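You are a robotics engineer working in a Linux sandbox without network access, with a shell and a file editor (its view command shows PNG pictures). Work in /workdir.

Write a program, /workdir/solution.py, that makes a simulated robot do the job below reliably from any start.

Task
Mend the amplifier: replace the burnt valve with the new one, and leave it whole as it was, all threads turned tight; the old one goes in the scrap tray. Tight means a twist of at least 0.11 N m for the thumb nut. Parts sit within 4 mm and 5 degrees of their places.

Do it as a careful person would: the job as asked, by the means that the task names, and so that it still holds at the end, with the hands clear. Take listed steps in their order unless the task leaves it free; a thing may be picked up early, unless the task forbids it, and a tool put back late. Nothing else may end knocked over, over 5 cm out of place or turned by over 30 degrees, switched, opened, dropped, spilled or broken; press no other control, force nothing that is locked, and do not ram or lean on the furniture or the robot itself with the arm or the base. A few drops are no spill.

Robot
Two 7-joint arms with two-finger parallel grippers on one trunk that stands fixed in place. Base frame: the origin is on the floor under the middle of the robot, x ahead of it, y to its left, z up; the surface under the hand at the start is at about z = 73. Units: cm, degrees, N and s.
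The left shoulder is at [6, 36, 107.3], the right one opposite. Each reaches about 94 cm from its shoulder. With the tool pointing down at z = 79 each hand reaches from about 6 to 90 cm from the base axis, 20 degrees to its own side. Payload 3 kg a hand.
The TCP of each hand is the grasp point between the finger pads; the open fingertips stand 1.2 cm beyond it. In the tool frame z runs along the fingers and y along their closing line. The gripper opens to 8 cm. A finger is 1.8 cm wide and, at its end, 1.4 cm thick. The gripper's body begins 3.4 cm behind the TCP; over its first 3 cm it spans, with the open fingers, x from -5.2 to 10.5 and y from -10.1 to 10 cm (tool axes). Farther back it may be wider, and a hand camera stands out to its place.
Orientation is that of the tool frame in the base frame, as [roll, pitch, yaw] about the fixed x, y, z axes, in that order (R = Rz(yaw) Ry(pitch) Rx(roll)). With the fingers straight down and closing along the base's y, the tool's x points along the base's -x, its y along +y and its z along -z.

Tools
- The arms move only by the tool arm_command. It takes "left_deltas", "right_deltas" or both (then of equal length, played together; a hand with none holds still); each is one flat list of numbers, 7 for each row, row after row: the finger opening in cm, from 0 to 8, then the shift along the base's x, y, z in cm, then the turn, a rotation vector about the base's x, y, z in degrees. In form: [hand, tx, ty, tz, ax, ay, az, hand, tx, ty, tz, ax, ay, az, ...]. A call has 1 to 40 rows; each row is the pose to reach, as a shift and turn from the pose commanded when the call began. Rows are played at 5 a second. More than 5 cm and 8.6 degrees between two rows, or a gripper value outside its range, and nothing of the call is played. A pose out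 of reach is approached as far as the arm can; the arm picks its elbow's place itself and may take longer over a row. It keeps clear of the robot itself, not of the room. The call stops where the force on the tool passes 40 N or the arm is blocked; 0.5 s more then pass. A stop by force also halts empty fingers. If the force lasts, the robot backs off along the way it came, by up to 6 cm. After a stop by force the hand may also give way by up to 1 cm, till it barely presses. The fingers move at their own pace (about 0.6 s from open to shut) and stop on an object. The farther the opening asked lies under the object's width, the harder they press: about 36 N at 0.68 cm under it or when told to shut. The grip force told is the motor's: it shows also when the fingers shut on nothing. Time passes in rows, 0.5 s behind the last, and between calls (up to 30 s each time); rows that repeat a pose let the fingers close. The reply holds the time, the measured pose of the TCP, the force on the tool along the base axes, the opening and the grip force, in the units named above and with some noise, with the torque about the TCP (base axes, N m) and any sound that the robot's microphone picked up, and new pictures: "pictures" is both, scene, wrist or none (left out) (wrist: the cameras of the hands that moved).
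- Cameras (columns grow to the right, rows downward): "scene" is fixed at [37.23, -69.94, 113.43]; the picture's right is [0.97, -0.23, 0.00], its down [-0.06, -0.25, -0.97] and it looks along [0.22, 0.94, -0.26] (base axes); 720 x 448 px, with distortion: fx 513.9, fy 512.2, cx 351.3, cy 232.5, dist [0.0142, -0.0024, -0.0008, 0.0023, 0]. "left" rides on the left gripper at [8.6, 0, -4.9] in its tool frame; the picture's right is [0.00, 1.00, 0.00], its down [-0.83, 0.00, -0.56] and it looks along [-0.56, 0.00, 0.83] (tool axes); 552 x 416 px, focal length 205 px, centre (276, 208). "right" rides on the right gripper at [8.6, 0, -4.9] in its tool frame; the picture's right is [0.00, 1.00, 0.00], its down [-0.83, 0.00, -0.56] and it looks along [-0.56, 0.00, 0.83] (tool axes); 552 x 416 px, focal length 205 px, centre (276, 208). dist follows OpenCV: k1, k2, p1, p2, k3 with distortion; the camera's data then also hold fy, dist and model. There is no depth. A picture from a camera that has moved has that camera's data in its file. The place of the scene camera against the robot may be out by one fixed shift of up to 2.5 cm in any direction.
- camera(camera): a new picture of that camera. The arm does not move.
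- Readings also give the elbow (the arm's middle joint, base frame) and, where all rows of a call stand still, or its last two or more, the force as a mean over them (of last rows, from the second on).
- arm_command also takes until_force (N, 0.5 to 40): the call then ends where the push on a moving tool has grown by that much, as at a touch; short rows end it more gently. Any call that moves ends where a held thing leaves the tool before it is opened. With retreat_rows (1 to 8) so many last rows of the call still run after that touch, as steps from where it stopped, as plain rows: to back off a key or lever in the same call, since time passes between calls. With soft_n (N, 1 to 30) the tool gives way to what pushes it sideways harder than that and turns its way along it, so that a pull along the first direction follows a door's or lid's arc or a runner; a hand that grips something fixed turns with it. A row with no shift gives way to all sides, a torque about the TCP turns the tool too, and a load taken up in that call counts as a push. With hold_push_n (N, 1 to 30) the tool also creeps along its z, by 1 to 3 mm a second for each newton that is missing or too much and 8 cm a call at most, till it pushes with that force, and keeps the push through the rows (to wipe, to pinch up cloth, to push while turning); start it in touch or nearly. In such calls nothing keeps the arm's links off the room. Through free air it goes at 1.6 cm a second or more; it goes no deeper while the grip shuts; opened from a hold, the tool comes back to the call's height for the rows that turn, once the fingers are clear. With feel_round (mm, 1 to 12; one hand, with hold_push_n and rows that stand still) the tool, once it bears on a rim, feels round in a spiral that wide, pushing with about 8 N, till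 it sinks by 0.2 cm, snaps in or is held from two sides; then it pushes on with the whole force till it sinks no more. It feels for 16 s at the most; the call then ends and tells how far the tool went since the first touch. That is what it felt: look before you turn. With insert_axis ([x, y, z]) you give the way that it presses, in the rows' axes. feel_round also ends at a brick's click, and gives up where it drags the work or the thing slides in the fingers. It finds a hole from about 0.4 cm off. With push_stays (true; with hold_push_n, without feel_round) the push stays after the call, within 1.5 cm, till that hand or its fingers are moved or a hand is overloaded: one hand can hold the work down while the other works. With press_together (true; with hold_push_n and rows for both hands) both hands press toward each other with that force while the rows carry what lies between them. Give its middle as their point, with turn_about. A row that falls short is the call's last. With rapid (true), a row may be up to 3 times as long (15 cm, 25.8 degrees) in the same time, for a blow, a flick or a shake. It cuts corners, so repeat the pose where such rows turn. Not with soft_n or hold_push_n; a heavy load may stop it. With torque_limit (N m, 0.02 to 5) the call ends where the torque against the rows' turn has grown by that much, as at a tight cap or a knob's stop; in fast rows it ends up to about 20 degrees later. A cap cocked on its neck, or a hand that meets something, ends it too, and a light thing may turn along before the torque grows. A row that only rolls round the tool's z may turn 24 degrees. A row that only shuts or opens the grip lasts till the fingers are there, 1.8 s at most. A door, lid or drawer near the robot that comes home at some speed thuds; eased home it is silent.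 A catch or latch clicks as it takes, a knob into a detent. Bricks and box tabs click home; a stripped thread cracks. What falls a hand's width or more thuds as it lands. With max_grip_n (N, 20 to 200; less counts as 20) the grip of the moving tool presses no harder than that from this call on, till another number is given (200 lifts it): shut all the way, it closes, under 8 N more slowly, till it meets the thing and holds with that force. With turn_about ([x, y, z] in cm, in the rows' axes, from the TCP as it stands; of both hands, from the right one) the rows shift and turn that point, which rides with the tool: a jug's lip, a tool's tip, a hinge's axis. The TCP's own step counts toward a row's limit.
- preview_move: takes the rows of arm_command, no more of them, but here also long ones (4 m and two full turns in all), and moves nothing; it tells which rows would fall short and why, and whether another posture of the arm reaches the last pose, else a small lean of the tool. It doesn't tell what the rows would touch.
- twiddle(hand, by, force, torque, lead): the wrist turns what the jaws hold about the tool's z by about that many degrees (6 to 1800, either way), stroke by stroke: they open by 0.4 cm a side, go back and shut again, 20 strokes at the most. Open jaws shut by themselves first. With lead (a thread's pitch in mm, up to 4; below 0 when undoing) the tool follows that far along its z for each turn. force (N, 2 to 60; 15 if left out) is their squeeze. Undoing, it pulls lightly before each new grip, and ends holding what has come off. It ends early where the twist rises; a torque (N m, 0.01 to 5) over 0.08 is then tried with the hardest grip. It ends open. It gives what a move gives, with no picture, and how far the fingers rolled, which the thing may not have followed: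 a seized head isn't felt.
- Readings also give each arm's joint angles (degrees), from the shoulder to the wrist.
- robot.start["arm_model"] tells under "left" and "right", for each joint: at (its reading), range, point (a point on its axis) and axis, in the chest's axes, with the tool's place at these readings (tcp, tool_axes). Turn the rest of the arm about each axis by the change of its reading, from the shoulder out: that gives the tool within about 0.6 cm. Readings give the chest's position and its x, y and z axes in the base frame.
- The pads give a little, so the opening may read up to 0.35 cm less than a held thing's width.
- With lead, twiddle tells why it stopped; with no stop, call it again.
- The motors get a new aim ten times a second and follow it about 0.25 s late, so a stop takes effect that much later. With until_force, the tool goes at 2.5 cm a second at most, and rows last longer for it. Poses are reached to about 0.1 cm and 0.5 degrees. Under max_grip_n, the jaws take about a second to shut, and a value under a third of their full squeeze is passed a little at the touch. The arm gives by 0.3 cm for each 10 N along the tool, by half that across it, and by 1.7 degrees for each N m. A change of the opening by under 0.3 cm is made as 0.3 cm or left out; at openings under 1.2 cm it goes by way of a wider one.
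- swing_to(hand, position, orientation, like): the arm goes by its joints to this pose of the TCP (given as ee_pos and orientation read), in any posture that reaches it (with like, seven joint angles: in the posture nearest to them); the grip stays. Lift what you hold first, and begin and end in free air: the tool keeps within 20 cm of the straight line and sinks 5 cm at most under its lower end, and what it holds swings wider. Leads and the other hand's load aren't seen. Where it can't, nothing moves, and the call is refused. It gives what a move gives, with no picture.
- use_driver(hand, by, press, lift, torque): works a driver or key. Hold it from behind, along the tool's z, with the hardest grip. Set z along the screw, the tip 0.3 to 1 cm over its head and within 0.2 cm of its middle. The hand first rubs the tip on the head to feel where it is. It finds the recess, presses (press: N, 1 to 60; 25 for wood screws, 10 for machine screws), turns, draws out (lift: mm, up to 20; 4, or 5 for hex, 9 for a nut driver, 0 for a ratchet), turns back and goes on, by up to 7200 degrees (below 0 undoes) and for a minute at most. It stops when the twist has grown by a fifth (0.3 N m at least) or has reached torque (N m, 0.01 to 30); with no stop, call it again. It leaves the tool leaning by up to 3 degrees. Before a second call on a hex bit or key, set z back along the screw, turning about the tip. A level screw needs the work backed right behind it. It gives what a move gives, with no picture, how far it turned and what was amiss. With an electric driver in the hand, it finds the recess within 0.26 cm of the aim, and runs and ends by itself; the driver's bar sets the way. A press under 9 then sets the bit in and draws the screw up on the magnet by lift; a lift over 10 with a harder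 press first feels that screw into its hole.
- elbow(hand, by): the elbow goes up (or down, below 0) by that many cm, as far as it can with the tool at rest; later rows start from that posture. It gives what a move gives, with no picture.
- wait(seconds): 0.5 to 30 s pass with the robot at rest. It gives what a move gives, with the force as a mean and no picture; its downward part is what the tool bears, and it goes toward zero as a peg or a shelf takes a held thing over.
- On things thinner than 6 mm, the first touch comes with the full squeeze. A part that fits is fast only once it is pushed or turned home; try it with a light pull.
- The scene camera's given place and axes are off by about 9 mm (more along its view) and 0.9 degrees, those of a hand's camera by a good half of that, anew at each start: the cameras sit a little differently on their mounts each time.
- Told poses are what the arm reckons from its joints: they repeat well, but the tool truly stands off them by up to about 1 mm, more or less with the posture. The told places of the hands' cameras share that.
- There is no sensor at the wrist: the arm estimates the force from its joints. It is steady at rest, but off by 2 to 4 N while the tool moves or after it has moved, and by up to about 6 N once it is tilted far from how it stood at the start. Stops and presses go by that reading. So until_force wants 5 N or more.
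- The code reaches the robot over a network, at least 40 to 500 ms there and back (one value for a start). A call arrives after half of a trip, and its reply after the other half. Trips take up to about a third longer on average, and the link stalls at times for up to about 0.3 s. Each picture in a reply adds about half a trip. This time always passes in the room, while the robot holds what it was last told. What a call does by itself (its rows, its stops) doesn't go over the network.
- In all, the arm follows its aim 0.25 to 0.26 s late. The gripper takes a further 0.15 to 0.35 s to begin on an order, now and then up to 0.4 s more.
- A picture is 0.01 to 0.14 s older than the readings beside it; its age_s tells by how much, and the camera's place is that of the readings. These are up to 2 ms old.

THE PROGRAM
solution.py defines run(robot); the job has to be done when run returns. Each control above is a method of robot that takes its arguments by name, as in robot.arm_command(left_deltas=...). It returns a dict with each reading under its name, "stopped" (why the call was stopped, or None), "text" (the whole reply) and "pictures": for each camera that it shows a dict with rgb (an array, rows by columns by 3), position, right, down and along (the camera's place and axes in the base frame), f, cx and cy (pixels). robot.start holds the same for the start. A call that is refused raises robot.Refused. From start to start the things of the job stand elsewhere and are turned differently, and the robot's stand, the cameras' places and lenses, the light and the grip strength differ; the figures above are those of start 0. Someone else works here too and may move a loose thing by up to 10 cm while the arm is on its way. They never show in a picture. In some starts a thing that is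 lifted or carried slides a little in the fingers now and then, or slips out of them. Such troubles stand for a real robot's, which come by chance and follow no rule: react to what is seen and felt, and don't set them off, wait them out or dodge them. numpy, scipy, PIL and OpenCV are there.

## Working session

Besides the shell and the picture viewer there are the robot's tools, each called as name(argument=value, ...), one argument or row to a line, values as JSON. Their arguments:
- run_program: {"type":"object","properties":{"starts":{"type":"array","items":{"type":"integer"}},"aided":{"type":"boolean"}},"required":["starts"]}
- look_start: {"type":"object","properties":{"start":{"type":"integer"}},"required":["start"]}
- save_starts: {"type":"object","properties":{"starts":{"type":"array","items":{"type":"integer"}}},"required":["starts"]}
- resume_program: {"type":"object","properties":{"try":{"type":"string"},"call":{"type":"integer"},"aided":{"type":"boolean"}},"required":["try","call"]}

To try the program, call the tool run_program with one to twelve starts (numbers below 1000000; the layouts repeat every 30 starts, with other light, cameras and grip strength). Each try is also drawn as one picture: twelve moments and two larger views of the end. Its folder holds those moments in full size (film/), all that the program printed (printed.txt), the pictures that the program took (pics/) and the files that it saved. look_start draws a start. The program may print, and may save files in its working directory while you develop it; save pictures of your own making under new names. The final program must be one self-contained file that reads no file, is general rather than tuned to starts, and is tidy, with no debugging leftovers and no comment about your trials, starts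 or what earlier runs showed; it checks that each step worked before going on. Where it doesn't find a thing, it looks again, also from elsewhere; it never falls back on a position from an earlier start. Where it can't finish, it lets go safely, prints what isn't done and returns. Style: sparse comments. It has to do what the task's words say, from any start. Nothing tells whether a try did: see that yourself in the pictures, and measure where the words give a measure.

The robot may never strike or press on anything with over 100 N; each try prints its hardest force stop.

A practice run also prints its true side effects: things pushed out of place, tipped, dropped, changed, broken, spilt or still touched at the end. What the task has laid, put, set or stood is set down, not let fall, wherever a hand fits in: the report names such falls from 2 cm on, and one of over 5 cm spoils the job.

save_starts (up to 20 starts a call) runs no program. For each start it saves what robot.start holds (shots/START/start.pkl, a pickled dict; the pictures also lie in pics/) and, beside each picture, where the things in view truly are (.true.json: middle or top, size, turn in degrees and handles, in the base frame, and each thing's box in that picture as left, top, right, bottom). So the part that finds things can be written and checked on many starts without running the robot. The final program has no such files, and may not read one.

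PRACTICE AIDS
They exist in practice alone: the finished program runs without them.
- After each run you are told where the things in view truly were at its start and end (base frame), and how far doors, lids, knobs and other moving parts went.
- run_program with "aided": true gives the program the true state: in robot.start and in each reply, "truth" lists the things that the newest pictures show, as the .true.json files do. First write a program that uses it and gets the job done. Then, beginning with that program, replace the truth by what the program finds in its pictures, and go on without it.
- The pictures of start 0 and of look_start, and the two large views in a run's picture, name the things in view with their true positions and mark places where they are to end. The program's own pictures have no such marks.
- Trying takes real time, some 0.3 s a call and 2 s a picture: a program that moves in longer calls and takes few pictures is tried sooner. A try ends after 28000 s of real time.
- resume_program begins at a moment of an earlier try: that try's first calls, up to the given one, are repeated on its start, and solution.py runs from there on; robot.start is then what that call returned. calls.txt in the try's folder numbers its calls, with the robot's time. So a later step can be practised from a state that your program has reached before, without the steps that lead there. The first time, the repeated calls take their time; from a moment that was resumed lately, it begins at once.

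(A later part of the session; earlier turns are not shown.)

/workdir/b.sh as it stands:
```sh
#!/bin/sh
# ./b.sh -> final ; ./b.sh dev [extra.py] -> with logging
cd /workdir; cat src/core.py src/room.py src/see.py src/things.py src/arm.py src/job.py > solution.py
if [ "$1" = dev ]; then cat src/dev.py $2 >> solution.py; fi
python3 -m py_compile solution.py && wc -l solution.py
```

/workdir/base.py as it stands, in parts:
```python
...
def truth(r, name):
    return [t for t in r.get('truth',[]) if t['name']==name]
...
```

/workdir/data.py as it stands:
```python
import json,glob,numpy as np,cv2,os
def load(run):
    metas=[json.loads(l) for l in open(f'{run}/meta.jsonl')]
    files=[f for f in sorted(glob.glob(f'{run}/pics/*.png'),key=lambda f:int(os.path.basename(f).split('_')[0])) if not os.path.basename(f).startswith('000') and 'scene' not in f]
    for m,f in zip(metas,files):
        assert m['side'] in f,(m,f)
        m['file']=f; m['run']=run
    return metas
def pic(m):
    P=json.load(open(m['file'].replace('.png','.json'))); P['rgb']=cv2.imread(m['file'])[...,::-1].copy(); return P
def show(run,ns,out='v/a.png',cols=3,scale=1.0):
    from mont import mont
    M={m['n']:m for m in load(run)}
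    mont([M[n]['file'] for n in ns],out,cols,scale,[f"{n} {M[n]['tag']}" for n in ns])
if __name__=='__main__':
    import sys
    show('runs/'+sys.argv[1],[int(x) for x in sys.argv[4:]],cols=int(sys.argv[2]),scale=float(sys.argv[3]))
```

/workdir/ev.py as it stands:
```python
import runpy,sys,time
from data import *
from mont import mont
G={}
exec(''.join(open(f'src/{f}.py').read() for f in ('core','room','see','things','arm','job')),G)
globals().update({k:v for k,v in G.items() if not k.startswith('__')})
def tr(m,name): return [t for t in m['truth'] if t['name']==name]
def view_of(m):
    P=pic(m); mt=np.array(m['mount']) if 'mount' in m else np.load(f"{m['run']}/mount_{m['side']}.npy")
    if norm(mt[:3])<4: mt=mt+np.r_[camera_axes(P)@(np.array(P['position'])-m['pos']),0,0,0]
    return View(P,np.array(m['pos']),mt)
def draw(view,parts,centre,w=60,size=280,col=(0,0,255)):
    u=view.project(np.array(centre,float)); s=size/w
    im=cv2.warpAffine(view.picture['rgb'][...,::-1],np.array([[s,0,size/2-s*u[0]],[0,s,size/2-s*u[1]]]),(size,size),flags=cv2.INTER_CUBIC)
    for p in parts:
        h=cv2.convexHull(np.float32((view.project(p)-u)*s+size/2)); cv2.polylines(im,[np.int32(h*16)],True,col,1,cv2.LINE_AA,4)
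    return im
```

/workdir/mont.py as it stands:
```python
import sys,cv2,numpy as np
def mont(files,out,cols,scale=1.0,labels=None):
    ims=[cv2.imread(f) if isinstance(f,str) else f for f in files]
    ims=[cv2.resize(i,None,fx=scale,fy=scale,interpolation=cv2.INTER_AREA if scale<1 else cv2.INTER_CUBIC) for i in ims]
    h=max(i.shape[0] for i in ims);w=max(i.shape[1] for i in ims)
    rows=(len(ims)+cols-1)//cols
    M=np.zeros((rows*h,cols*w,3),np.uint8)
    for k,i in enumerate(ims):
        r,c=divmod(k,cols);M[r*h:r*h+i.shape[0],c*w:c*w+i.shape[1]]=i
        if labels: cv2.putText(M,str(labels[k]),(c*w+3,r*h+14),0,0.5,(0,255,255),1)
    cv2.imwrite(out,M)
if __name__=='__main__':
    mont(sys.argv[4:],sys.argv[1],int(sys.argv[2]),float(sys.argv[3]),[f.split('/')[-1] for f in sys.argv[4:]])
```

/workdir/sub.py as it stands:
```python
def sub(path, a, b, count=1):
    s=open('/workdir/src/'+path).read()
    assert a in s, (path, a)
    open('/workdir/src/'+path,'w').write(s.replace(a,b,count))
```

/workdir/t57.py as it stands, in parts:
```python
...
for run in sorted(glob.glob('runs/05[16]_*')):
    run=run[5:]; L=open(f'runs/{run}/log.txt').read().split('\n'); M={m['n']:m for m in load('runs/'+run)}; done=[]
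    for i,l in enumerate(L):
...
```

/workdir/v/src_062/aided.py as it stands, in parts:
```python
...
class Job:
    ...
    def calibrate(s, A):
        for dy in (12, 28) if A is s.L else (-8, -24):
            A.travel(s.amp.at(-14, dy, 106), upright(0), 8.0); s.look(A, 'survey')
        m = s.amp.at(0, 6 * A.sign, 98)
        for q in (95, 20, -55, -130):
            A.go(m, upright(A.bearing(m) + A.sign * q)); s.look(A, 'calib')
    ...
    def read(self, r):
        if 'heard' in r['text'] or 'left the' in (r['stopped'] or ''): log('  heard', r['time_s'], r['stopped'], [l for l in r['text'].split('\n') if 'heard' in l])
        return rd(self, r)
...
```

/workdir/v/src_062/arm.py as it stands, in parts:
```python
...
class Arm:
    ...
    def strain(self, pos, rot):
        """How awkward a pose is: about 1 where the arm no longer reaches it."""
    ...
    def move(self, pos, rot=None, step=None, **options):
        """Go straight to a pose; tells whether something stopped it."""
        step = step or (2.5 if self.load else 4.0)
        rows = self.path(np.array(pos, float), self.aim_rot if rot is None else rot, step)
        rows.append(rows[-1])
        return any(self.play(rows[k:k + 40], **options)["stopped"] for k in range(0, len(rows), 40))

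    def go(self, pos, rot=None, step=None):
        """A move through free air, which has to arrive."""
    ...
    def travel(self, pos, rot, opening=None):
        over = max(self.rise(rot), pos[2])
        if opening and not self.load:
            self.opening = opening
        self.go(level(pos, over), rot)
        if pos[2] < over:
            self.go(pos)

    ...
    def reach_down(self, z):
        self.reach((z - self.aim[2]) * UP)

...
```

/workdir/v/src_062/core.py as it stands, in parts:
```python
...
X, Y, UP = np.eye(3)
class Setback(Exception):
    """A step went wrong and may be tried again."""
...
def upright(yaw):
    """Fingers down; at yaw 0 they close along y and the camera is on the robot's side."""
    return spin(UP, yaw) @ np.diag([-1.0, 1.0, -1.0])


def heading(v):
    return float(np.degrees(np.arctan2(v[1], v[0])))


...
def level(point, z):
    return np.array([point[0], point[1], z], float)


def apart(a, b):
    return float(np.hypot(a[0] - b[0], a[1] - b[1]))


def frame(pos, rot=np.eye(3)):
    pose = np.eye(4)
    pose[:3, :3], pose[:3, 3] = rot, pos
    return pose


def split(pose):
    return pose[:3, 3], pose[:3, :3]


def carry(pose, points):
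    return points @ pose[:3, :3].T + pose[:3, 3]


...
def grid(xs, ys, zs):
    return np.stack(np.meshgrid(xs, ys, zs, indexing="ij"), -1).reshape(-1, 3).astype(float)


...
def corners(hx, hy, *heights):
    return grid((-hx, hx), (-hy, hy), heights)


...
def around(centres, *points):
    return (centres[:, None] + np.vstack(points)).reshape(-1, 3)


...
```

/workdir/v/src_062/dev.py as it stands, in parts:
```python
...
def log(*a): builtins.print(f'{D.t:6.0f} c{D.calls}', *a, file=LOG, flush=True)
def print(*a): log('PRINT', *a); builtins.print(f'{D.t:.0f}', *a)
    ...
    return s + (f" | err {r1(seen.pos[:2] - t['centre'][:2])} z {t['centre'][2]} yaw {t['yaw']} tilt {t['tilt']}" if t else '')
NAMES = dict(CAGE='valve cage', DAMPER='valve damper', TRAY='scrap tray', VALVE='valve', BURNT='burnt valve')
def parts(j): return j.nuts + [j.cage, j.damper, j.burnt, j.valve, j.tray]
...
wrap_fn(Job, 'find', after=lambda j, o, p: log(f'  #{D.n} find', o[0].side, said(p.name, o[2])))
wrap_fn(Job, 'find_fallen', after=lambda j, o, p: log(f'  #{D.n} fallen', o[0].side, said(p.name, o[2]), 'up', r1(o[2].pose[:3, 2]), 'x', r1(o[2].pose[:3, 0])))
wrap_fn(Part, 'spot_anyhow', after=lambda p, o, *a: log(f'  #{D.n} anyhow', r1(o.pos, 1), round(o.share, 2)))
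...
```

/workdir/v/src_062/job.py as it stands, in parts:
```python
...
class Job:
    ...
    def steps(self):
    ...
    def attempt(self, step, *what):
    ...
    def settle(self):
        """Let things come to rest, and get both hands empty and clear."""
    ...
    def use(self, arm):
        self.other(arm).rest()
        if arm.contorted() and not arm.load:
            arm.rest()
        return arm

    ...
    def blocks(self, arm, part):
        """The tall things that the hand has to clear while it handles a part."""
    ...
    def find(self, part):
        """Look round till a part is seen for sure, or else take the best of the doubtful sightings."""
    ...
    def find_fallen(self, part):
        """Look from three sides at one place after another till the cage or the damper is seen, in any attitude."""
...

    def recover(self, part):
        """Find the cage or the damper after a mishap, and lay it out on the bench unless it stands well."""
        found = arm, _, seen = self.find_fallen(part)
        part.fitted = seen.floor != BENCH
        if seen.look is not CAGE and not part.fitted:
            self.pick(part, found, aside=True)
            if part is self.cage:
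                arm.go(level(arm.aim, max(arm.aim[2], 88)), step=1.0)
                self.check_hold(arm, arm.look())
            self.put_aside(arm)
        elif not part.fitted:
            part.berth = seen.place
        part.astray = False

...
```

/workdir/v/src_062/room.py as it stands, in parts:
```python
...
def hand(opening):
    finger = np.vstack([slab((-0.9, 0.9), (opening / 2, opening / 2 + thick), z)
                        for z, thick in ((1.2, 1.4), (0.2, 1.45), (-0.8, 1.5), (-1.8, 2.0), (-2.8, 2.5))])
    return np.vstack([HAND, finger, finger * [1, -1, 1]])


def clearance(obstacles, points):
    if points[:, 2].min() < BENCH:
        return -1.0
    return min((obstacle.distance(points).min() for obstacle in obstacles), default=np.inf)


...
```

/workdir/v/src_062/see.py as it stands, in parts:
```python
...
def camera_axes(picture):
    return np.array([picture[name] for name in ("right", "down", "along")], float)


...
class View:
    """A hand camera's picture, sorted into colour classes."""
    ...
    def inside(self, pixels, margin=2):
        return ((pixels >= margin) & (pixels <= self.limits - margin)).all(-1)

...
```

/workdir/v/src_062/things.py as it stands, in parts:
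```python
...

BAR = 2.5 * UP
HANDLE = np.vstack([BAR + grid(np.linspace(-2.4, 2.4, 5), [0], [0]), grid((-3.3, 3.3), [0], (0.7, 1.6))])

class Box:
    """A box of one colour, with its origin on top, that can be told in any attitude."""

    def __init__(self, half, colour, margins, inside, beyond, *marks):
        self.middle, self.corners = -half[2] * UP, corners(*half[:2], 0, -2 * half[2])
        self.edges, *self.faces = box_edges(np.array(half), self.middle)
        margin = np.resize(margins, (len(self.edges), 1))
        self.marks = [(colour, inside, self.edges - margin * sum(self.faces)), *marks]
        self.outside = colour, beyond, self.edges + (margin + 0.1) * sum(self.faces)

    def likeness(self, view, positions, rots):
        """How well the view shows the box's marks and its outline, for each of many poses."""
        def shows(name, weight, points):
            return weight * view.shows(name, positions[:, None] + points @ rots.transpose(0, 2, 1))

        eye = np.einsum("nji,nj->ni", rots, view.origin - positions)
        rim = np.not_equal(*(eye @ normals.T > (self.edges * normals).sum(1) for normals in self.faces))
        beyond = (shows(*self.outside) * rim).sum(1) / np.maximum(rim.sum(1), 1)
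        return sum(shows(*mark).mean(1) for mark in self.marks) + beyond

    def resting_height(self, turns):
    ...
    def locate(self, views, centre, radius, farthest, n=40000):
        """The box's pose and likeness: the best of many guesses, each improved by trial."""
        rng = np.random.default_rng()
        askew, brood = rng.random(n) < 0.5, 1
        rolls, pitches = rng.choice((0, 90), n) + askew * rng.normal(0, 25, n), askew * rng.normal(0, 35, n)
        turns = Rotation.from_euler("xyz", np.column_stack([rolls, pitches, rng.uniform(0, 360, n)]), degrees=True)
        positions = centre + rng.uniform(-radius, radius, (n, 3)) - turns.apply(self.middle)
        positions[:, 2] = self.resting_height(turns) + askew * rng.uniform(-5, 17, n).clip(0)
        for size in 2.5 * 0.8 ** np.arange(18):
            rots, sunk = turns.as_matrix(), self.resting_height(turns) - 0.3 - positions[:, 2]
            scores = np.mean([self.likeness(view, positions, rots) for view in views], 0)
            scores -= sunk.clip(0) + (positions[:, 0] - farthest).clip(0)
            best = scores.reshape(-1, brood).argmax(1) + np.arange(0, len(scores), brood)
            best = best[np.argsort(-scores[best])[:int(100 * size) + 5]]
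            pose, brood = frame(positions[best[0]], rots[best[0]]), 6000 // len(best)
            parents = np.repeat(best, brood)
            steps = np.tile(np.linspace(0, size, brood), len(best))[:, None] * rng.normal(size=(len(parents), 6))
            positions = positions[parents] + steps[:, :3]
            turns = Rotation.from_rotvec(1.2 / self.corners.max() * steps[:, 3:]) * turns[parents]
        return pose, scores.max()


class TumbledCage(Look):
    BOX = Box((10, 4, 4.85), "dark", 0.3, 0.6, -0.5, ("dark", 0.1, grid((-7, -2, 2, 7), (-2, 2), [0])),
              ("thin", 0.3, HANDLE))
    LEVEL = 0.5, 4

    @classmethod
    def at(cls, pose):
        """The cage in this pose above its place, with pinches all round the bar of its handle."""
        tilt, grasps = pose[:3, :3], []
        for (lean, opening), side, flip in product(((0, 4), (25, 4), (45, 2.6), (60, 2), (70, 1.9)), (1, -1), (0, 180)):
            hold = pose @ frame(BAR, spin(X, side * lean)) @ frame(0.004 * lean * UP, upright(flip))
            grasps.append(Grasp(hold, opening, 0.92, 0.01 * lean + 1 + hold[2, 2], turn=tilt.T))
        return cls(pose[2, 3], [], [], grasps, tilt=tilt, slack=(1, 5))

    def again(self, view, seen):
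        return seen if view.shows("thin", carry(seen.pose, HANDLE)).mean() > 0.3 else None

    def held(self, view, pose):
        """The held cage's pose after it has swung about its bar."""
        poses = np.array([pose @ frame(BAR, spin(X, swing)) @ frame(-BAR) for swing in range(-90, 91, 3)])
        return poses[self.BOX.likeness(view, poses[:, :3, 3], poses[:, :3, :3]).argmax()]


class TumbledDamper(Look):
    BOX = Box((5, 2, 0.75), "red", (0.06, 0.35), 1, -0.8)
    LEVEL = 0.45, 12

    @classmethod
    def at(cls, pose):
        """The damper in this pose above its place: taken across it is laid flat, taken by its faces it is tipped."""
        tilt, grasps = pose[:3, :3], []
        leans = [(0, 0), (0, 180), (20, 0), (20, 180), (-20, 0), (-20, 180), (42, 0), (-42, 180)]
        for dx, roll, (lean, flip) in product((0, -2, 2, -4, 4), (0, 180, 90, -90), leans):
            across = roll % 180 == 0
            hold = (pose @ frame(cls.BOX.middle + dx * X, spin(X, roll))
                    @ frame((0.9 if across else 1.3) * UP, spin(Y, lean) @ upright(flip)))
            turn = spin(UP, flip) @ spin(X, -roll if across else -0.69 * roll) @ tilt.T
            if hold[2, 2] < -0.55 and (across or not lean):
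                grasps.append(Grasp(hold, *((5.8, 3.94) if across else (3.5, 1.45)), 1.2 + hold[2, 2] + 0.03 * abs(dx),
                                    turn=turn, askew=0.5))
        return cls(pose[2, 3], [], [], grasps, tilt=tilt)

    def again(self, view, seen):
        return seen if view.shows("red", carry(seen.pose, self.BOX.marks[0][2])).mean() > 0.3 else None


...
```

```bash
cd /workdir && cat > t66.py <<'E'
from ev import *
def raw(run):
    F=sorted(glob.glob(f'runs/{run}/pics/*_left.png')+glob.glob(f'runs/{run}/pics/*_right.png'),key=lambda f:int(f.split('/')[-1].split('_')[0]))
    return {int(f.split('/')[-1].split('_')[0]):f for f in F}
def rview(f):
    P=pic(dict(file=f)); return View(P,np.array(P['position']),np.zeros(6))
def cage_parts(pose):
    B=TumbledCage.BOX
    return [carry(pose,B.corners),carry(pose,corners(10,4,0)),carry(pose,HANDLE)]
if __name__=='__main__':
    F=raw('062_start1023'); ks=[k for k in F if k>=430][:18]; ims=[]
    for j in (0,3,6,9):
        V=[rview(F[k]) for k in ks[j:j+3]]
        for rep in range(2):
            pose,a=TumbledCage.BOX.locate(V,np.array([48,36,73.]),24,78.6)
            print(ks[j],round(a,2),carry(pose,-3.35*UP).round(1),pose[:3,2].round(2),pose[:3,0].round(2))
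        if j<6: ims.append(np.hstack([draw(v,cage_parts(pose),[41.3,35.7,78],w=260,size=400) for v in V]))
    cv2.imwrite('v/a.png',np.vstack(ims))
E
time python3 t66.py
```

```text
430 0.48 [43.2 36.1 81.1] [0.56 0.08 0.82] [-0.14  0.99 -0.  ]
430 0.51 [41.4 35.8 78.6] [-0.58 -0.1  -0.81] [ 0.14 -0.99  0.02]
436 0.41 [73.8 10.6 82. ] [-0.07  0.23  0.97] [-0.84  0.51 -0.18]
436 0.39 [74.7 11.4 81.7] [-0.02  0.19  0.98] [-0.91  0.41 -0.1 ]
443 0.32 [46.  43.7 92.9] [-0.58 -0.3   0.76] [-0.52 -0.58 -0.62]
443 0.32 [43.7 39.7 89.2] [-0.69 -0.04  0.72] [-0.6  -0.52 -0.6 ]
449 0.42 [61.  17.2 86.3] [0.86 0.27 0.42] [-0.5   0.33  0.8 ]
449 0.44 [41.5 36.  79. ] [-0.83 -0.13 -0.55] [ 0.09 -0.99  0.11]
real	0m51.161s
user	1m20.747s
sys	0m3.469s
```

View /workdir/v/a.png

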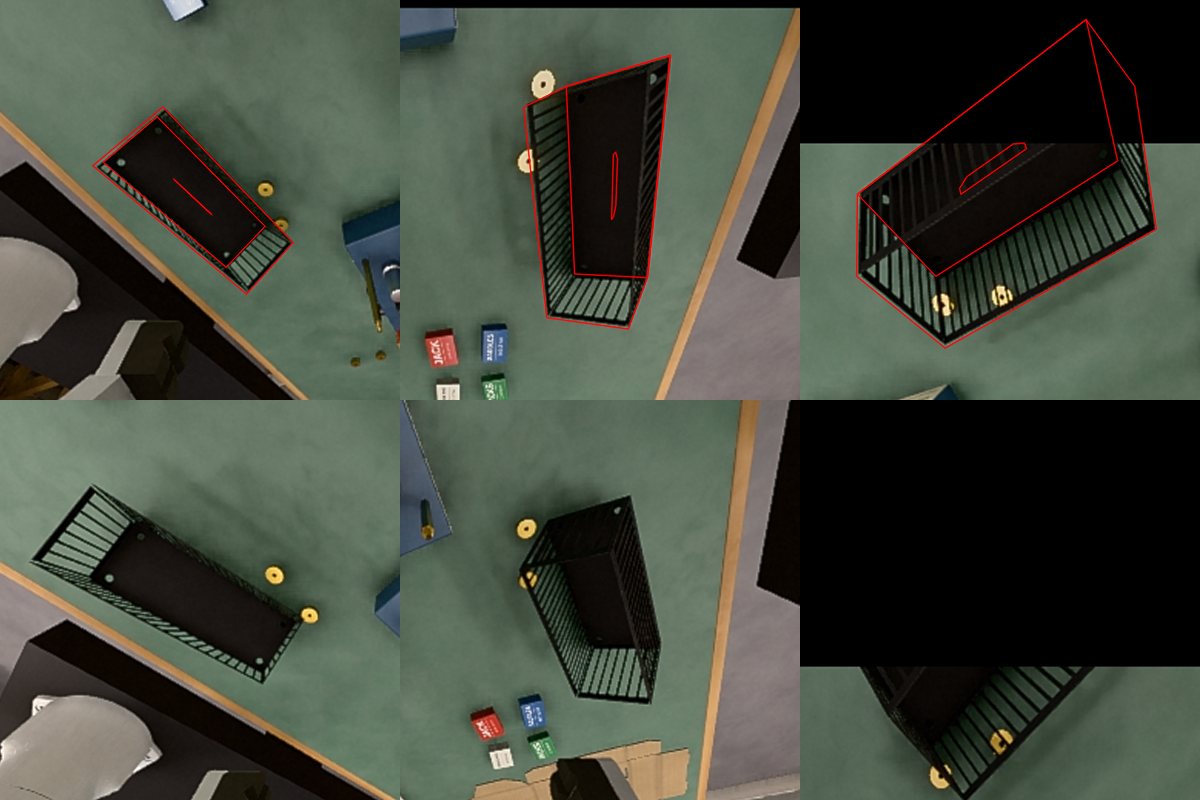

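```bash
cd /workdir && python3 - <<'E'
from sub import sub
sub('things.py','''    """A box of one colour, with its origin on top, that can be told in any attitude."""

    def __init__(self, half, colour, margins, inside, beyond, *marks):
''','''    """A box of one colour, with its origin on top, that can be told in any attitude."""
    ROLLS = 0, 90

    def __init__(self, half, colour, margins, inside, beyond):
''')
sub('things.py','''        self.marks = [(colour, inside, self.edges - margin * sum(self.faces)), *marks]
''','''        self.inside = colour, inside, self.edges - margin * sum(self.faces)
''')
sub('things.py','''        return sum(shows(*mark).mean(1) for mark in self.marks) + beyond
''','''        return shows(*self.inside).mean(1) + beyond + self.details(shows, eye)

    def details(self, shows, eye):
        return 0
''')
sub('things.py','''rng.choice((0, 90), n)''','''rng.choice(self.ROLLS, n)''')
sub('things.py','''class TumbledCage(Look):
    BOX = Box((10, 4, 4.85), "dark", 0.3, 0.6, -0.5, ("dark", 0.1, grid((-7, -2, 2, 7), (-2, 2), [0])),
              ("thin", 0.3, HANDLE))
''','''class CageBox(Box):
    ROLLS = 0, 90, 143

    def details(self, shows, eye):
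        """The plate and the handle count, or the plate for both where it hides the handle."""
        plate = shows("dark", 0.1, grid((-8, -3, 3, 8), (-2.5, 0, 2.5), [0])).mean(1)
        hidden = 2.5 * np.abs(eye[:, 1]) < -4 * eye[:, 2]
        return np.where(hidden, 3 * plate, plate + shows("thin", 0.3, HANDLE).mean(1))


class TumbledCage(Look):
    BOX = CageBox((10, 4, 4.85), "dark", 0.3, 0.6, -0.5)
''')
sub('things.py','''self.BOX.marks[0][2]''','''self.BOX.inside[2]''')
E
grep -n "BOX\.\|\.marks" src/dev.py src/things.py | head -20
cat > t67.py <<'E'
from t66 import *
G0={}; exec(''.join(open(f'v/src_062/{f}.py').read() for f in ('core','room','see','things')),G0)
def both(V,c,far,truth,tag):
    out=[]
    for B in (G0['TumbledCage'].BOX,TumbledCage.BOX):
        pose,a=B.locate(V,c,24,far); e=norm(carry(pose,-3.35*UP)-truth[0]); tilt=np.degrees(np.arccos(pose[2,2]))
        out.append(f"{a:.2f} err {e:4.1f} tilt {tilt:3.0f}")
    print(tag,'dist %.0f'%apart(c,truth[0]),'true tilt',truth[1],'|',' | '.join(out),flush=True)
if sys.argv[1]=='a':
    F=raw('062_start1023'); ks=[k for k in F if k>=430][:21]
    for j in range(0,21,3):
        V=[rview(F[k]) for k in ks[j:j+3]]; both(V,level(np.mean([v.origin for v in V],0),73),78.6,(np.array([41.3,35.7,78.1]),143),ks[j])
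for run in sorted(glob.glob('runs/059*'))[int(sys.argv[2])::2]:
    M=load(run); k=0; n=0
    while k<len(M)-2 and n<6:
        g=M[k:k+3]
        if not all(m['tag'].startswith('find_fallen') and 'recover' in m['tag'] for m in g): k+=1; continue
        k+=3
        L=open(run+'/log.txt').read(); before=L[:L.find(f"#{g[2]['n']} anyhow")]
        if 'cage' not in before[before.rfind('DROPPED'):][:30] and 'cage slipped' not in before[before.rfind('slipped')-12:][:30]: continue
        T=[t for m in g for t in tr(m,'valve cage')]
        if not T: continue
        n+=1; V=[view_of(m) for m in g]; both(V,level(np.mean([m['pos'] for m in g],0),73),g[0]['amp'][0]+20,(np.array(T[0]['centre']),T[0]['tilt']),(run[9:],g[0]['n']))
E
(OMP_NUM_THREADS=1 python3 t67.py a 0 > v/o1.txt 2>&1 &) ; OMP_NUM_THREADS=1 python3 t67.py b 1 > v/o2.txt 2>&1; sleep 100; cat v/o1.txt v/o2.txt
```

```text
src/dev.py:95:wrap_fn(TumbledCage, 'held', after=lambda s, o, v, p: (setattr(D, 'held', o), log('  swing', r1(Rotation.from_matrix((inv(p) @ o)[:3, :3]).as_rotvec(degrees=True)), 'up', r1(o[:3, 2]), r1(s.BOX.likeness(v, o[None, :3, 3], o[None, :3, :3])))))
src/things.py:56:    place, alike = search(view, NUT.marks, top - 0.425 * UP, 2.4, 0.2, [0])
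src/things.py:87:            place, alike = search(view, self.marks, centre, radius, self.step, yaws, open_to)
src/things.py:99:                 for name, weight, points in self.marks]
src/things.py:100:        place, alike = search(view, [mark for mark in marks if len(mark[2])] or self.marks, seen.pos, 0.8, self.step,
src/things.py:173:    return same_colour.mean() < 0.06 and search(view, ANY_NUT.marks, centre, 0.3, 0.3, [0])[1] > 0.75
src/things.py:180:    scores = np.mean([likeness(view, rough.look.marks, centres, 0) for view in views[1:]], 0)
src/things.py:380:        return poses[self.BOX.likeness(view, poses[:, :3, 3], poses[:, :3, :3]).argmax()]
src/things.py:394:            hold = (pose @ frame(cls.BOX.middle + dx * X, spin(X, roll))
src/things.py:403:        return seen if view.shows("red", carry(seen.pose, self.BOX.inside[2])).mean() > 0.3 else None
src/things.py:424:        pose, alike = self.tumbled.BOX.locate(views, centre, radius, self.arm.amp.at(20)[0])
430 dist 14 true tilt 143 | 0.49 err  3.5 tilt  35 | 0.70 err  0.5 tilt 144
436 dist 19 true tilt 143 | 0.42 err 41.0 tilt  17 | 0.60 err  0.5 tilt 147
443 dist 24 true tilt 143 | 0.34 err  3.4 tilt  35 | 0.47 err  0.3 tilt 146
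449 dist 6 true tilt 143 | 0.61 err  0.3 tilt 145 | 0.81 err  0.3 tilt 146
456 dist 37 true tilt 143 | 0.36 err 34.7 tilt  40 | 0.45 err 39.0 tilt  67
462 dist 48 true tilt 143 | 0.41 err 57.3 tilt  30 | 0.42 err 56.7 tilt  19
469 dist 13 true tilt 143 | 0.40 err  0.4 tilt  82 | 0.55 err  0.4 tilt 142
('start156', 31) dist 1 true tilt 0 | 0.81 err  0.5 tilt   3 | 0.69 err  3.2 tilt 167
('start156', 74) dist 19 true tilt 0 | 0.80 err  0.4 tilt   3 | 0.80 err  0.2 tilt   0
('start156', 90) dist 1 true tilt 0 | 0.92 err  0.3 tilt   2 | 0.91 err  0.3 tilt   2
('start160', 72) dist 0 true tilt 0 | 0.82 err  0.2 tilt   1 | 0.81 err  0.1 tilt   1
('start162', 29) dist 1 true tilt 0 | 0.83 err  0.2 tilt   1 | 0.74 err  3.2 tilt 178
('start162', 76) dist 0 true tilt 0 | 0.88 err  0.3 tilt   1 | 0.88 err  0.3 tilt   1
('start166', 31) dist 33 true tilt 90 | 0.45 err 48.1 tilt  11 | 0.43 err 48.8 tilt  19
('start166', 34) dist 32 true tilt 90 | 0.45 err 48.0 tilt   7 | 0.44 err 48.3 tilt   8
('start166', 37) dist 41 true tilt 90 | 0.32 err 54.4 tilt 114 | 0.32 err 49.3 tilt  75
('start166', 40) dist 19 true tilt 90 | 0.62 err  0.3 tilt  88 | 0.43 err  3.2 tilt  81
('start166', 43) dist 19 true tilt 90 | 0.64 err  0.2 tilt  89 | 0.63 err  0.3 tilt  89
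('start166', 46) dist 38 true tilt 90 | 0.39 err 27.9 tilt  60 | 0.43 err 43.3 tilt  93
('start157', 28) dist 38 true tilt 166 | 0.44 err 49.1 tilt   9 | 0.45 err 48.2 tilt  98
('start157', 31) dist 34 true tilt 166 | 0.42 err 47.4 tilt  13 | 0.43 err 48.7 tilt  98
('start157', 34) dist 8 true tilt 166 | 0.50 err  3.2 tilt  14 | 0.75 err  0.3 tilt 166
('start157', 37) dist 36 true tilt 166 | 0.42 err 45.9 tilt  83 | 0.44 err 57.5 tilt  86
('start157', 40) dist 35 true tilt 166 | 0.41 err 56.2 tilt  16 | 0.43 err 48.5 tilt 100
('start157', 43) dist 16 true tilt 166 | 0.41 err  2.1 tilt   9 | 0.62 err  0.2 tilt 167
('start159', 37) dist 1 true tilt 0 | 0.80 err  0.4 tilt   3 | 0.75 err  3.4 tilt 177
('start159', 68) dist 0 true tilt 0 | 0.86 err  0.2 tilt   1 | 0.85 err  0.2 tilt   1
('start161', 28) dist 1 true tilt 0 | 0.78 err  0.4 tilt   1 | 0.66 err  1.6 tilt 167
('start161', 36) dist 1 true tilt 0 | 0.77 err  0.4 tilt   2 | 0.74 err  0.8 tilt  10
('start161', 90) dist 4 true tilt 0 | 0.89 err  0.3 tilt   2 | 0.88 err  0.3 tilt   2
('start163', 57) dist 7 true tilt 0 | 0.88 err  0.4 tilt   1 | 0.87 err  0.4 tilt   1
```

```bash
cd /workdir && cp v/src_062/things.py src/things.py && python3 - <<'E'
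from sub import sub
sub('things.py','''    def __init__(self, half, colour, margins, inside, beyond, *marks):
        self.middle, self.corners = -half[2] * UP, corners(*half[:2], 0, -2 * half[2])
''','''    def __init__(self, half, colour, margins, inside, beyond, *marks, rolls=(0, 90)):
        self.middle, self.corners, self.rolls = -half[2] * UP, corners(*half[:2], 0, -2 * half[2]), rolls
''')
sub('things.py','''rng.choice((0, 90), n)''','''rng.choice(self.rolls, n)''')
sub('things.py','''    BOX = Box((10, 4, 4.85), "dark", 0.3, 0.6, -0.5, ("dark", 0.1, grid((-7, -2, 2, 7), (-2, 2), [0])),
              ("thin", 0.3, HANDLE))
''','''    BOX = Box((10, 4, 4.85), "dark", 0.3, 0.6, -0.5, ("dark", 0.1, CAGE_PLATE), ("thin", 0.3, HANDLE))
    BOXES = BOX, Box((10, 4, 4.85), "dark", 0.3, 0.6, -0.5, ("dark", 0.22, CAGE_PLATE), rolls=[143])  # upside down
''')
sub('things.py','''BAR = 2.5 * UP
''','''CAGE_PLATE, BAR = grid((-7, -2, 2, 7), (-2, 2), [0]), 2.5 * UP
''')
sub('things.py','''    BOX = Box((5, 2, 0.75), "red", (0.06, 0.35), 1, -0.8)
''','''    BOX = Box((5, 2, 0.75), "red", (0.06, 0.35), 1, -0.8)
    BOXES = [BOX]
''')
sub('things.py','''        pose, alike = self.tumbled.BOX.locate(views, centre, radius, self.arm.amp.at(20)[0])
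''','''        guesses = (box.locate(views, centre, radius, self.arm.amp.at(20)[0]) for box in self.tumbled.BOXES)
        pose, alike = max(guesses, key=itemgetter(1))
''')
sub('job.py','''    def recover(self, part):
        """Find the cage or the damper after a mishap, and lay it out on the bench unless it stands well."""
        found = arm, _, seen = self.find_fallen(part)
''','''    def tip_over(self, arm, seen):
        """Push a cage that stands on its handle the way it leans, till it lies on its side."""
        way = level(-seen.pose[:3, 2], 0) / norm(seen.pose[:2, 2])
        start = carry(seen.pose, np.array([0, 4 * np.sign(seen.pose[2, 1]), -8.2])) + 1.2 * UP - 3 * way
        if (start + 10 * way)[0] < 32:
            raise Setback("the valve cage would tip off the bench")

        def awkward(rot):
            swept = around(np.outer((0, 3, 6, 9), way), carry(frame(start, rot), hand(0)))
            return arm.strain(start, rot) - min(clearance(self.blocks(arm, self.cage), swept), 1)

        rot = min((upright(heading(way) + turn) for turn in range(0, 360, 45)), key=awkward)
        self.use(arm).travel(start + 3 * UP, rot, 0.1)
        arm.reach_down(start[2])
        arm.move(start + 9 * way, step=0.4, until_force=12)
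        arm.go(arm.aim + 4 * UP, step=1.5)
        self.cage.near = start + 8 * way

    def recover(self, part):
        """Find the cage or the damper after a mishap, and lay it out on the bench unless it stands well."""
        found = arm, _, seen = self.find_fallen(part)
        if part is self.cage and seen.pose[2, 2] < -0.4:
            self.tip_over(arm, seen)
            raise Setback("the valve cage lay upside down")
''')
s=open('t67.py').read()
s=s.replace("for B in (G0['TumbledCage'].BOX,TumbledCage.BOX):","for B in TumbledCage.BOXES:")
open('t67.py','w').write(s)
E
(OMP_NUM_THREADS=1 python3 t67.py a 0 > v/o1.txt 2>&1 &) ; OMP_NUM_THREADS=1 python3 t67.py b 1 > v/o2.txt 2>&1; sleep 110; cat v/o1.txt v/o2.txt
```

```text
430 dist 14 true tilt 143 | 0.48 err  3.6 tilt  33 | 0.63 err  0.5 tilt 144
436 dist 19 true tilt 143 | 0.43 err 41.2 tilt  16 | 0.54 err  0.4 tilt 145
443 dist 24 true tilt 143 | 0.31 err 18.6 tilt  36 | 0.43 err  0.4 tilt 144
449 dist 6 true tilt 143 | 0.53 err  3.3 tilt  34 | 0.73 err  0.3 tilt 146
456 dist 37 true tilt 143 | 0.35 err 52.4 tilt  58 | 0.42 err 43.7 tilt 100
462 dist 48 true tilt 143 | 0.39 err 61.1 tilt  96 | 0.33 err 34.7 tilt 107
469 dist 13 true tilt 143 | 0.40 err  0.4 tilt  82 | 0.50 err  0.3 tilt 142
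('start156', 31) dist 1 true tilt 0 | 0.81 err  0.5 tilt   3 | 0.65 err  3.1 tilt 176
('start156', 74) dist 19 true tilt 0 | 0.80 err  0.5 tilt   2 | 0.66 err  3.2 tilt 180
('start156', 90) dist 1 true tilt 0 | 0.92 err  0.2 tilt   2 | 0.77 err  3.0 tilt 178
('start160', 72) dist 0 true tilt 0 | 0.82 err  0.2 tilt   1 | 0.64 err  3.0 tilt 177
('start162', 29) dist 1 true tilt 0 | 0.83 err  0.3 tilt   1 | 0.68 err  3.2 tilt 178
('start162', 76) dist 0 true tilt 0 | 0.88 err  0.3 tilt   1 | 0.70 err  3.1 tilt 179
('start166', 31) dist 33 true tilt 90 | 0.45 err 48.1 tilt  11 | 0.40 err 43.7 tilt  94
('start166', 34) dist 32 true tilt 90 | 0.45 err 48.0 tilt   7 | 0.37 err 44.4 tilt 122
('start166', 37) dist 41 true tilt 90 | 0.33 err 50.1 tilt  58 | 0.29 err 18.8 tilt 121
('start166', 40) dist 19 true tilt 90 | 0.62 err  0.3 tilt  88 | 0.41 err  1.7 tilt 108
('start166', 43) dist 19 true tilt 90 | 0.64 err  0.2 tilt  89 | 0.42 err  1.4 tilt 100
('start157', 28) dist 38 true tilt 166 | 0.44 err 56.0 tilt  13 | 0.38 err 48.0 tilt  83
('start157', 31) dist 34 true tilt 166 | 0.41 err 47.7 tilt  11 | 0.39 err 47.7 tilt 100
('start157', 34) dist 8 true tilt 166 | 0.50 err  3.2 tilt  12 | 0.67 err  0.3 tilt 166
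('start157', 37) dist 36 true tilt 166 | 0.38 err 49.2 tilt  41 | 0.45 err 45.7 tilt 133
('start157', 40) dist 35 true tilt 166 | 0.41 err 49.4 tilt  14 | 0.40 err 48.5 tilt 101
('start157', 43) dist 16 true tilt 166 | 0.41 err  2.1 tilt  10 | 0.55 err  0.2 tilt 166
('start159', 37) dist 1 true tilt 0 | 0.80 err  0.2 tilt   2 | 0.67 err  3.4 tilt 177
('start159', 68) dist 0 true tilt 0 | 0.86 err  0.2 tilt   1 | 0.66 err  3.0 tilt 178
('start161', 28) dist 1 true tilt 0 | 0.78 err  0.4 tilt   1 | 0.63 err  2.7 tilt 178
('start161', 36) dist 1 true tilt 0 | 0.78 err  0.5 tilt   2 | 0.58 err  4.2 tilt 144
('start161', 90) dist 4 true tilt 0 | 0.89 err  0.3 tilt   2 | 0.73 err  2.9 tilt 179
('start163', 57) dist 7 true tilt 0 | 0.88 err  0.4 tilt   1 | 0.70 err  3.0 tilt 178
```

```bash
cd /workdir && cat > t68.py <<'E'
# offline calibration of an unaided try -> v/cal.json
from t66 import *
run=sys.argv[1]; F=raw(run); out={}
for side in ('left','right'):
    fs=[f for k,f in F.items() if side in f and k>0 and not f.split('/')[-1].startswith('000')][:7]
    J=Job.__new__(Job); A=Arm.__new__(Arm); A.side=side; A.sign=1 if side=='left' else -1; A.shoulder=np.array([6,36*A.sign]); A.mount=np.zeros(6)
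    it=iter(fs); A.look=lambda: rview(next(it)); A.travel=lambda *a:None; J.use=lambda a:a
    J.calibrate(A); out[side]=[A.mount.tolist(),[*map(float,A.amp.xy),A.amp.yaw]]
print(out); json.dump(out,open('v/cal.json','w'))
E
python3 t68.py 062_start1023 && python3 - <<'E'
import json
c=json.load(open('/workdir/v/cal.json'))
open('/workdir/v/x.py','w').write('''
CAL = %r
STATES = {0: dict(call=373, step=11, socket=-4.6, arms=[[CAL[s][0], CAL[s][1], 8.0] for s in ('left', 'right')],
    parts=[[False, [42, 31.5, 74], None, 0, False], [False, [47.6, 31.5, 74], None, 0, False], [False, [42, -13.4, 74], None, 0, False], [False, [47.6, -13.4, 74], None, 0, False],
           [False, [57.6, 38, 97], [57.6, 38, -90], -90, True], [True, None, None, -90, False], [False, None, None, 0, False], [False, None, None, 0, False], [False, None, None, 0, False]])}
def experiment(robot):
    job = Job(robot)
    for A in (job.left, job.right):
        P = robot.r.camera(camera=A.side)['pictures'][A.side]
        A.mount = A.mount + np.r_[camera_axes(P) @ (P['position'] - A.pos), 0, 0, 0]
    job.settle()
    for s in job.steps()[:2]:
        print(s[0], job.attempt(*s[1:]))
    job.attempt(job.finish) or job.attempt(job.let_go)
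'''%c)
E
./b.sh dev v/x.py
```

```text
{'left': [[-0.23798127191053348, -0.2133236053827109, 0.18451702667545705, 0.14768460202982084, -0.22660258996998064, 0.27992847772531776], [58.57135495314766, 8.930698153933177, -0.08592373942484915]], 'right': [[-0.07607755055261685, 0.18849495474883357, 0.09016098333605853, 0.3293737992088106, -0.002467700820625503, 0.10559773385304361], [58.49681659852713, 9.043027329950162, 0.0758709873388025]]}
2042 solution.py
```

resume_program(
  try="062_start1023",
  call=373,
  aided=true,
)

```text
start 1023: the program ran to its end; ended at 2313 s after 456 calls; force stops 0; side effects: none; picture: runs/063_start1023/film.png
truly, at the start (base frame, cm): valve cage middle [58.6, 9.0, 85.5], turned -90.0 degrees; valve middle [58.6, 10.2, 83.3], turned -90.0 degrees; valve middle [38.2, -0.2, 74.5], turned 176.0 degrees; thumb nut middle [55.8, 17.8, 89.5], turned -90.0 degrees; thumb nut middle [61.4, 17.8, 89.5], turned -90.0 degrees; thumb nut middle [55.8, 0.2, 89.5], turned -90.0 degrees; thumb nut middle [61.4, 0.2, 89.5], turned -90.0 degrees; burnt valve middle [58.6, 4.4, 83.3], turned -90.0 degrees; scrap top [68.3, -14.0, 73.4], turned -90.0 degrees; valve amp middle [61.1, 9.0, 81.4], turned -90.0 degrees; covered pickup middle [56.8, -27.3, 74.2], turned -94.0 degrees; valve holder middle [55.3, -12.5, 73.9], turned -90.0 degrees; scrap tray middle [68.3, -14.0, 74.6], turned -90.0 degrees; open-coil pickup middle [56.8, -34.5, 74.2], turned -87.0 degrees; tailpiece middle [71.3, -28.0, 73.7], turned -93.0 degrees; guitar bridge middle [70.8, -34.5, 73.6], turned -86.0 degrees
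truly, at the end (base frame, cm): valve damper middle [58.6, 7.4, 87.3], turned -90.0 degrees; valve cage middle [44.4, 36.2, 77.6], turned -86.0 degrees; valve middle [58.6, 10.2, 83.3], turned -90.0 degrees; valve middle [58.6, 4.4, 83.3], turned 167.0 degrees; thumb nut middle [46.9, 25.3, 73.6], turned -85.0 degrees; thumb nut middle [48.8, 31.6, 73.8], turned -83.0 degrees; thumb nut middle [42.0, -13.4, 73.6], turned -88.0 degrees; thumb nut middle [47.6, -13.5, 73.6], turned -86.0 degrees; burnt valve middle [67.8, -13.7, 74.9], turned 2.0 degrees; scrap top [68.4, -14.0, 73.4], turned -90.0 degrees; saddle box middle [52.1, 55.0, 73.8], turned -94.0 degrees; open-coil pickup middle [56.8, -34.5, 74.2], turned -87.0 degrees; jack box middle [59.7, 54.8, 73.9], turned -87.0 degrees; pick tin middle [52.3, 64.5, 73.8], turned -85.0 degrees; covered pickup middle [56.8, -27.3, 74.2], turned -94.0 degrees; guitar body middle [65.7, -63.0, 77.0], turned -90.0 degrees
truly, parts that move: brown parts box right side turns from 90 (shut) to 0 (open) degrees: 0 at the start, 0 to 0 on the way, 0 at the end; brown parts box right back ear turns from 90 (shut) to 0 (open) degrees: 0 at the start, 0 to 0 on the way, 0 at the end; brown parts box right lid wing turns from 90 (shut) to 0 (open) degrees: 0 at the start, 0 to 0 on the way, 0 at the end
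cage lay upside down
962 Setback: the valve cage lay where no hand could grasp it
996 Setback: the valve cage lay where no hand could grasp it
1030 Setback: the valve cage lay where no hand could grasp it
1065 Setback: the valve cage lay where no hand could grasp it
1099 Setback: the valve cage lay where no hand could grasp it
1134 Setback: the valve cage lay where no hand could grasp it
1168 Setback: the valve cage lay where no hand could grasp it
1203 Setback: the valve cage lay where no hand could grasp it
1238 Setback: the valve cage lay where no hand could grasp it
1274 Setback: the valve cage lay where no hand could grasp it
1309 Setback: the valve cage lay where no hand could grasp it
1343 Setback: the valve cage lay where no hand could grasp it
1378 Setback: the valve cage lay where no hand could grasp it
1413 Setback: the valve cage lay where no hand could grasp it
1448 Setback: the valve cage lay where no hand could grasp it
1483 Setback: the valve cage lay where no hand could grasp it
1519 Setback: the valve cage lay where no hand could grasp it
1553 Setback: the valve cage lay where no hand could grasp it
1588 Setback: the valve cage lay where no hand could grasp it
1588 put the cage back False
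1616 Setback: the valve cage lay where no hand could grasp it
1651 Setback: the valve cage lay where no hand could grasp it
1686 Setback: the valve cage lay where no hand could grasp it
1721 Setback: the valve cage lay where no hand could grasp it
1756 Setback: the valve cage lay where no hand could grasp it
1790 Setback: the valve cage lay where no hand could grasp it
1825 Setback: the valve cage lay where no hand could grasp it
1860 Setback: the valve cage lay where no hand could grasp it
1895 Setback: the valve cage lay where no hand could grasp it
1930 Setback: the valve cage lay where no hand could grasp it
1965 Setback: the valve cage lay where no hand could grasp it
2000 Setback: the valve cage lay where no hand could grasp it
2035 Setback: the valve cage lay where no hand could grasp it
2070 Setback: the valve cage lay where no hand could grasp it
2105 Setback: the valve cage lay where no hand could grasp it
2140 Setback: the valve cage lay where no hand could grasp it
2175 Setback: the valve cage lay where no hand could grasp it
2211 Setback: the valve cage lay where no hand could grasp it
2246 Setback: the valve cage lay where no hand could grasp it
2282 Setback: the valve cage lay where no hand could grasp it
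2282 turn a thumb nut tight False
```

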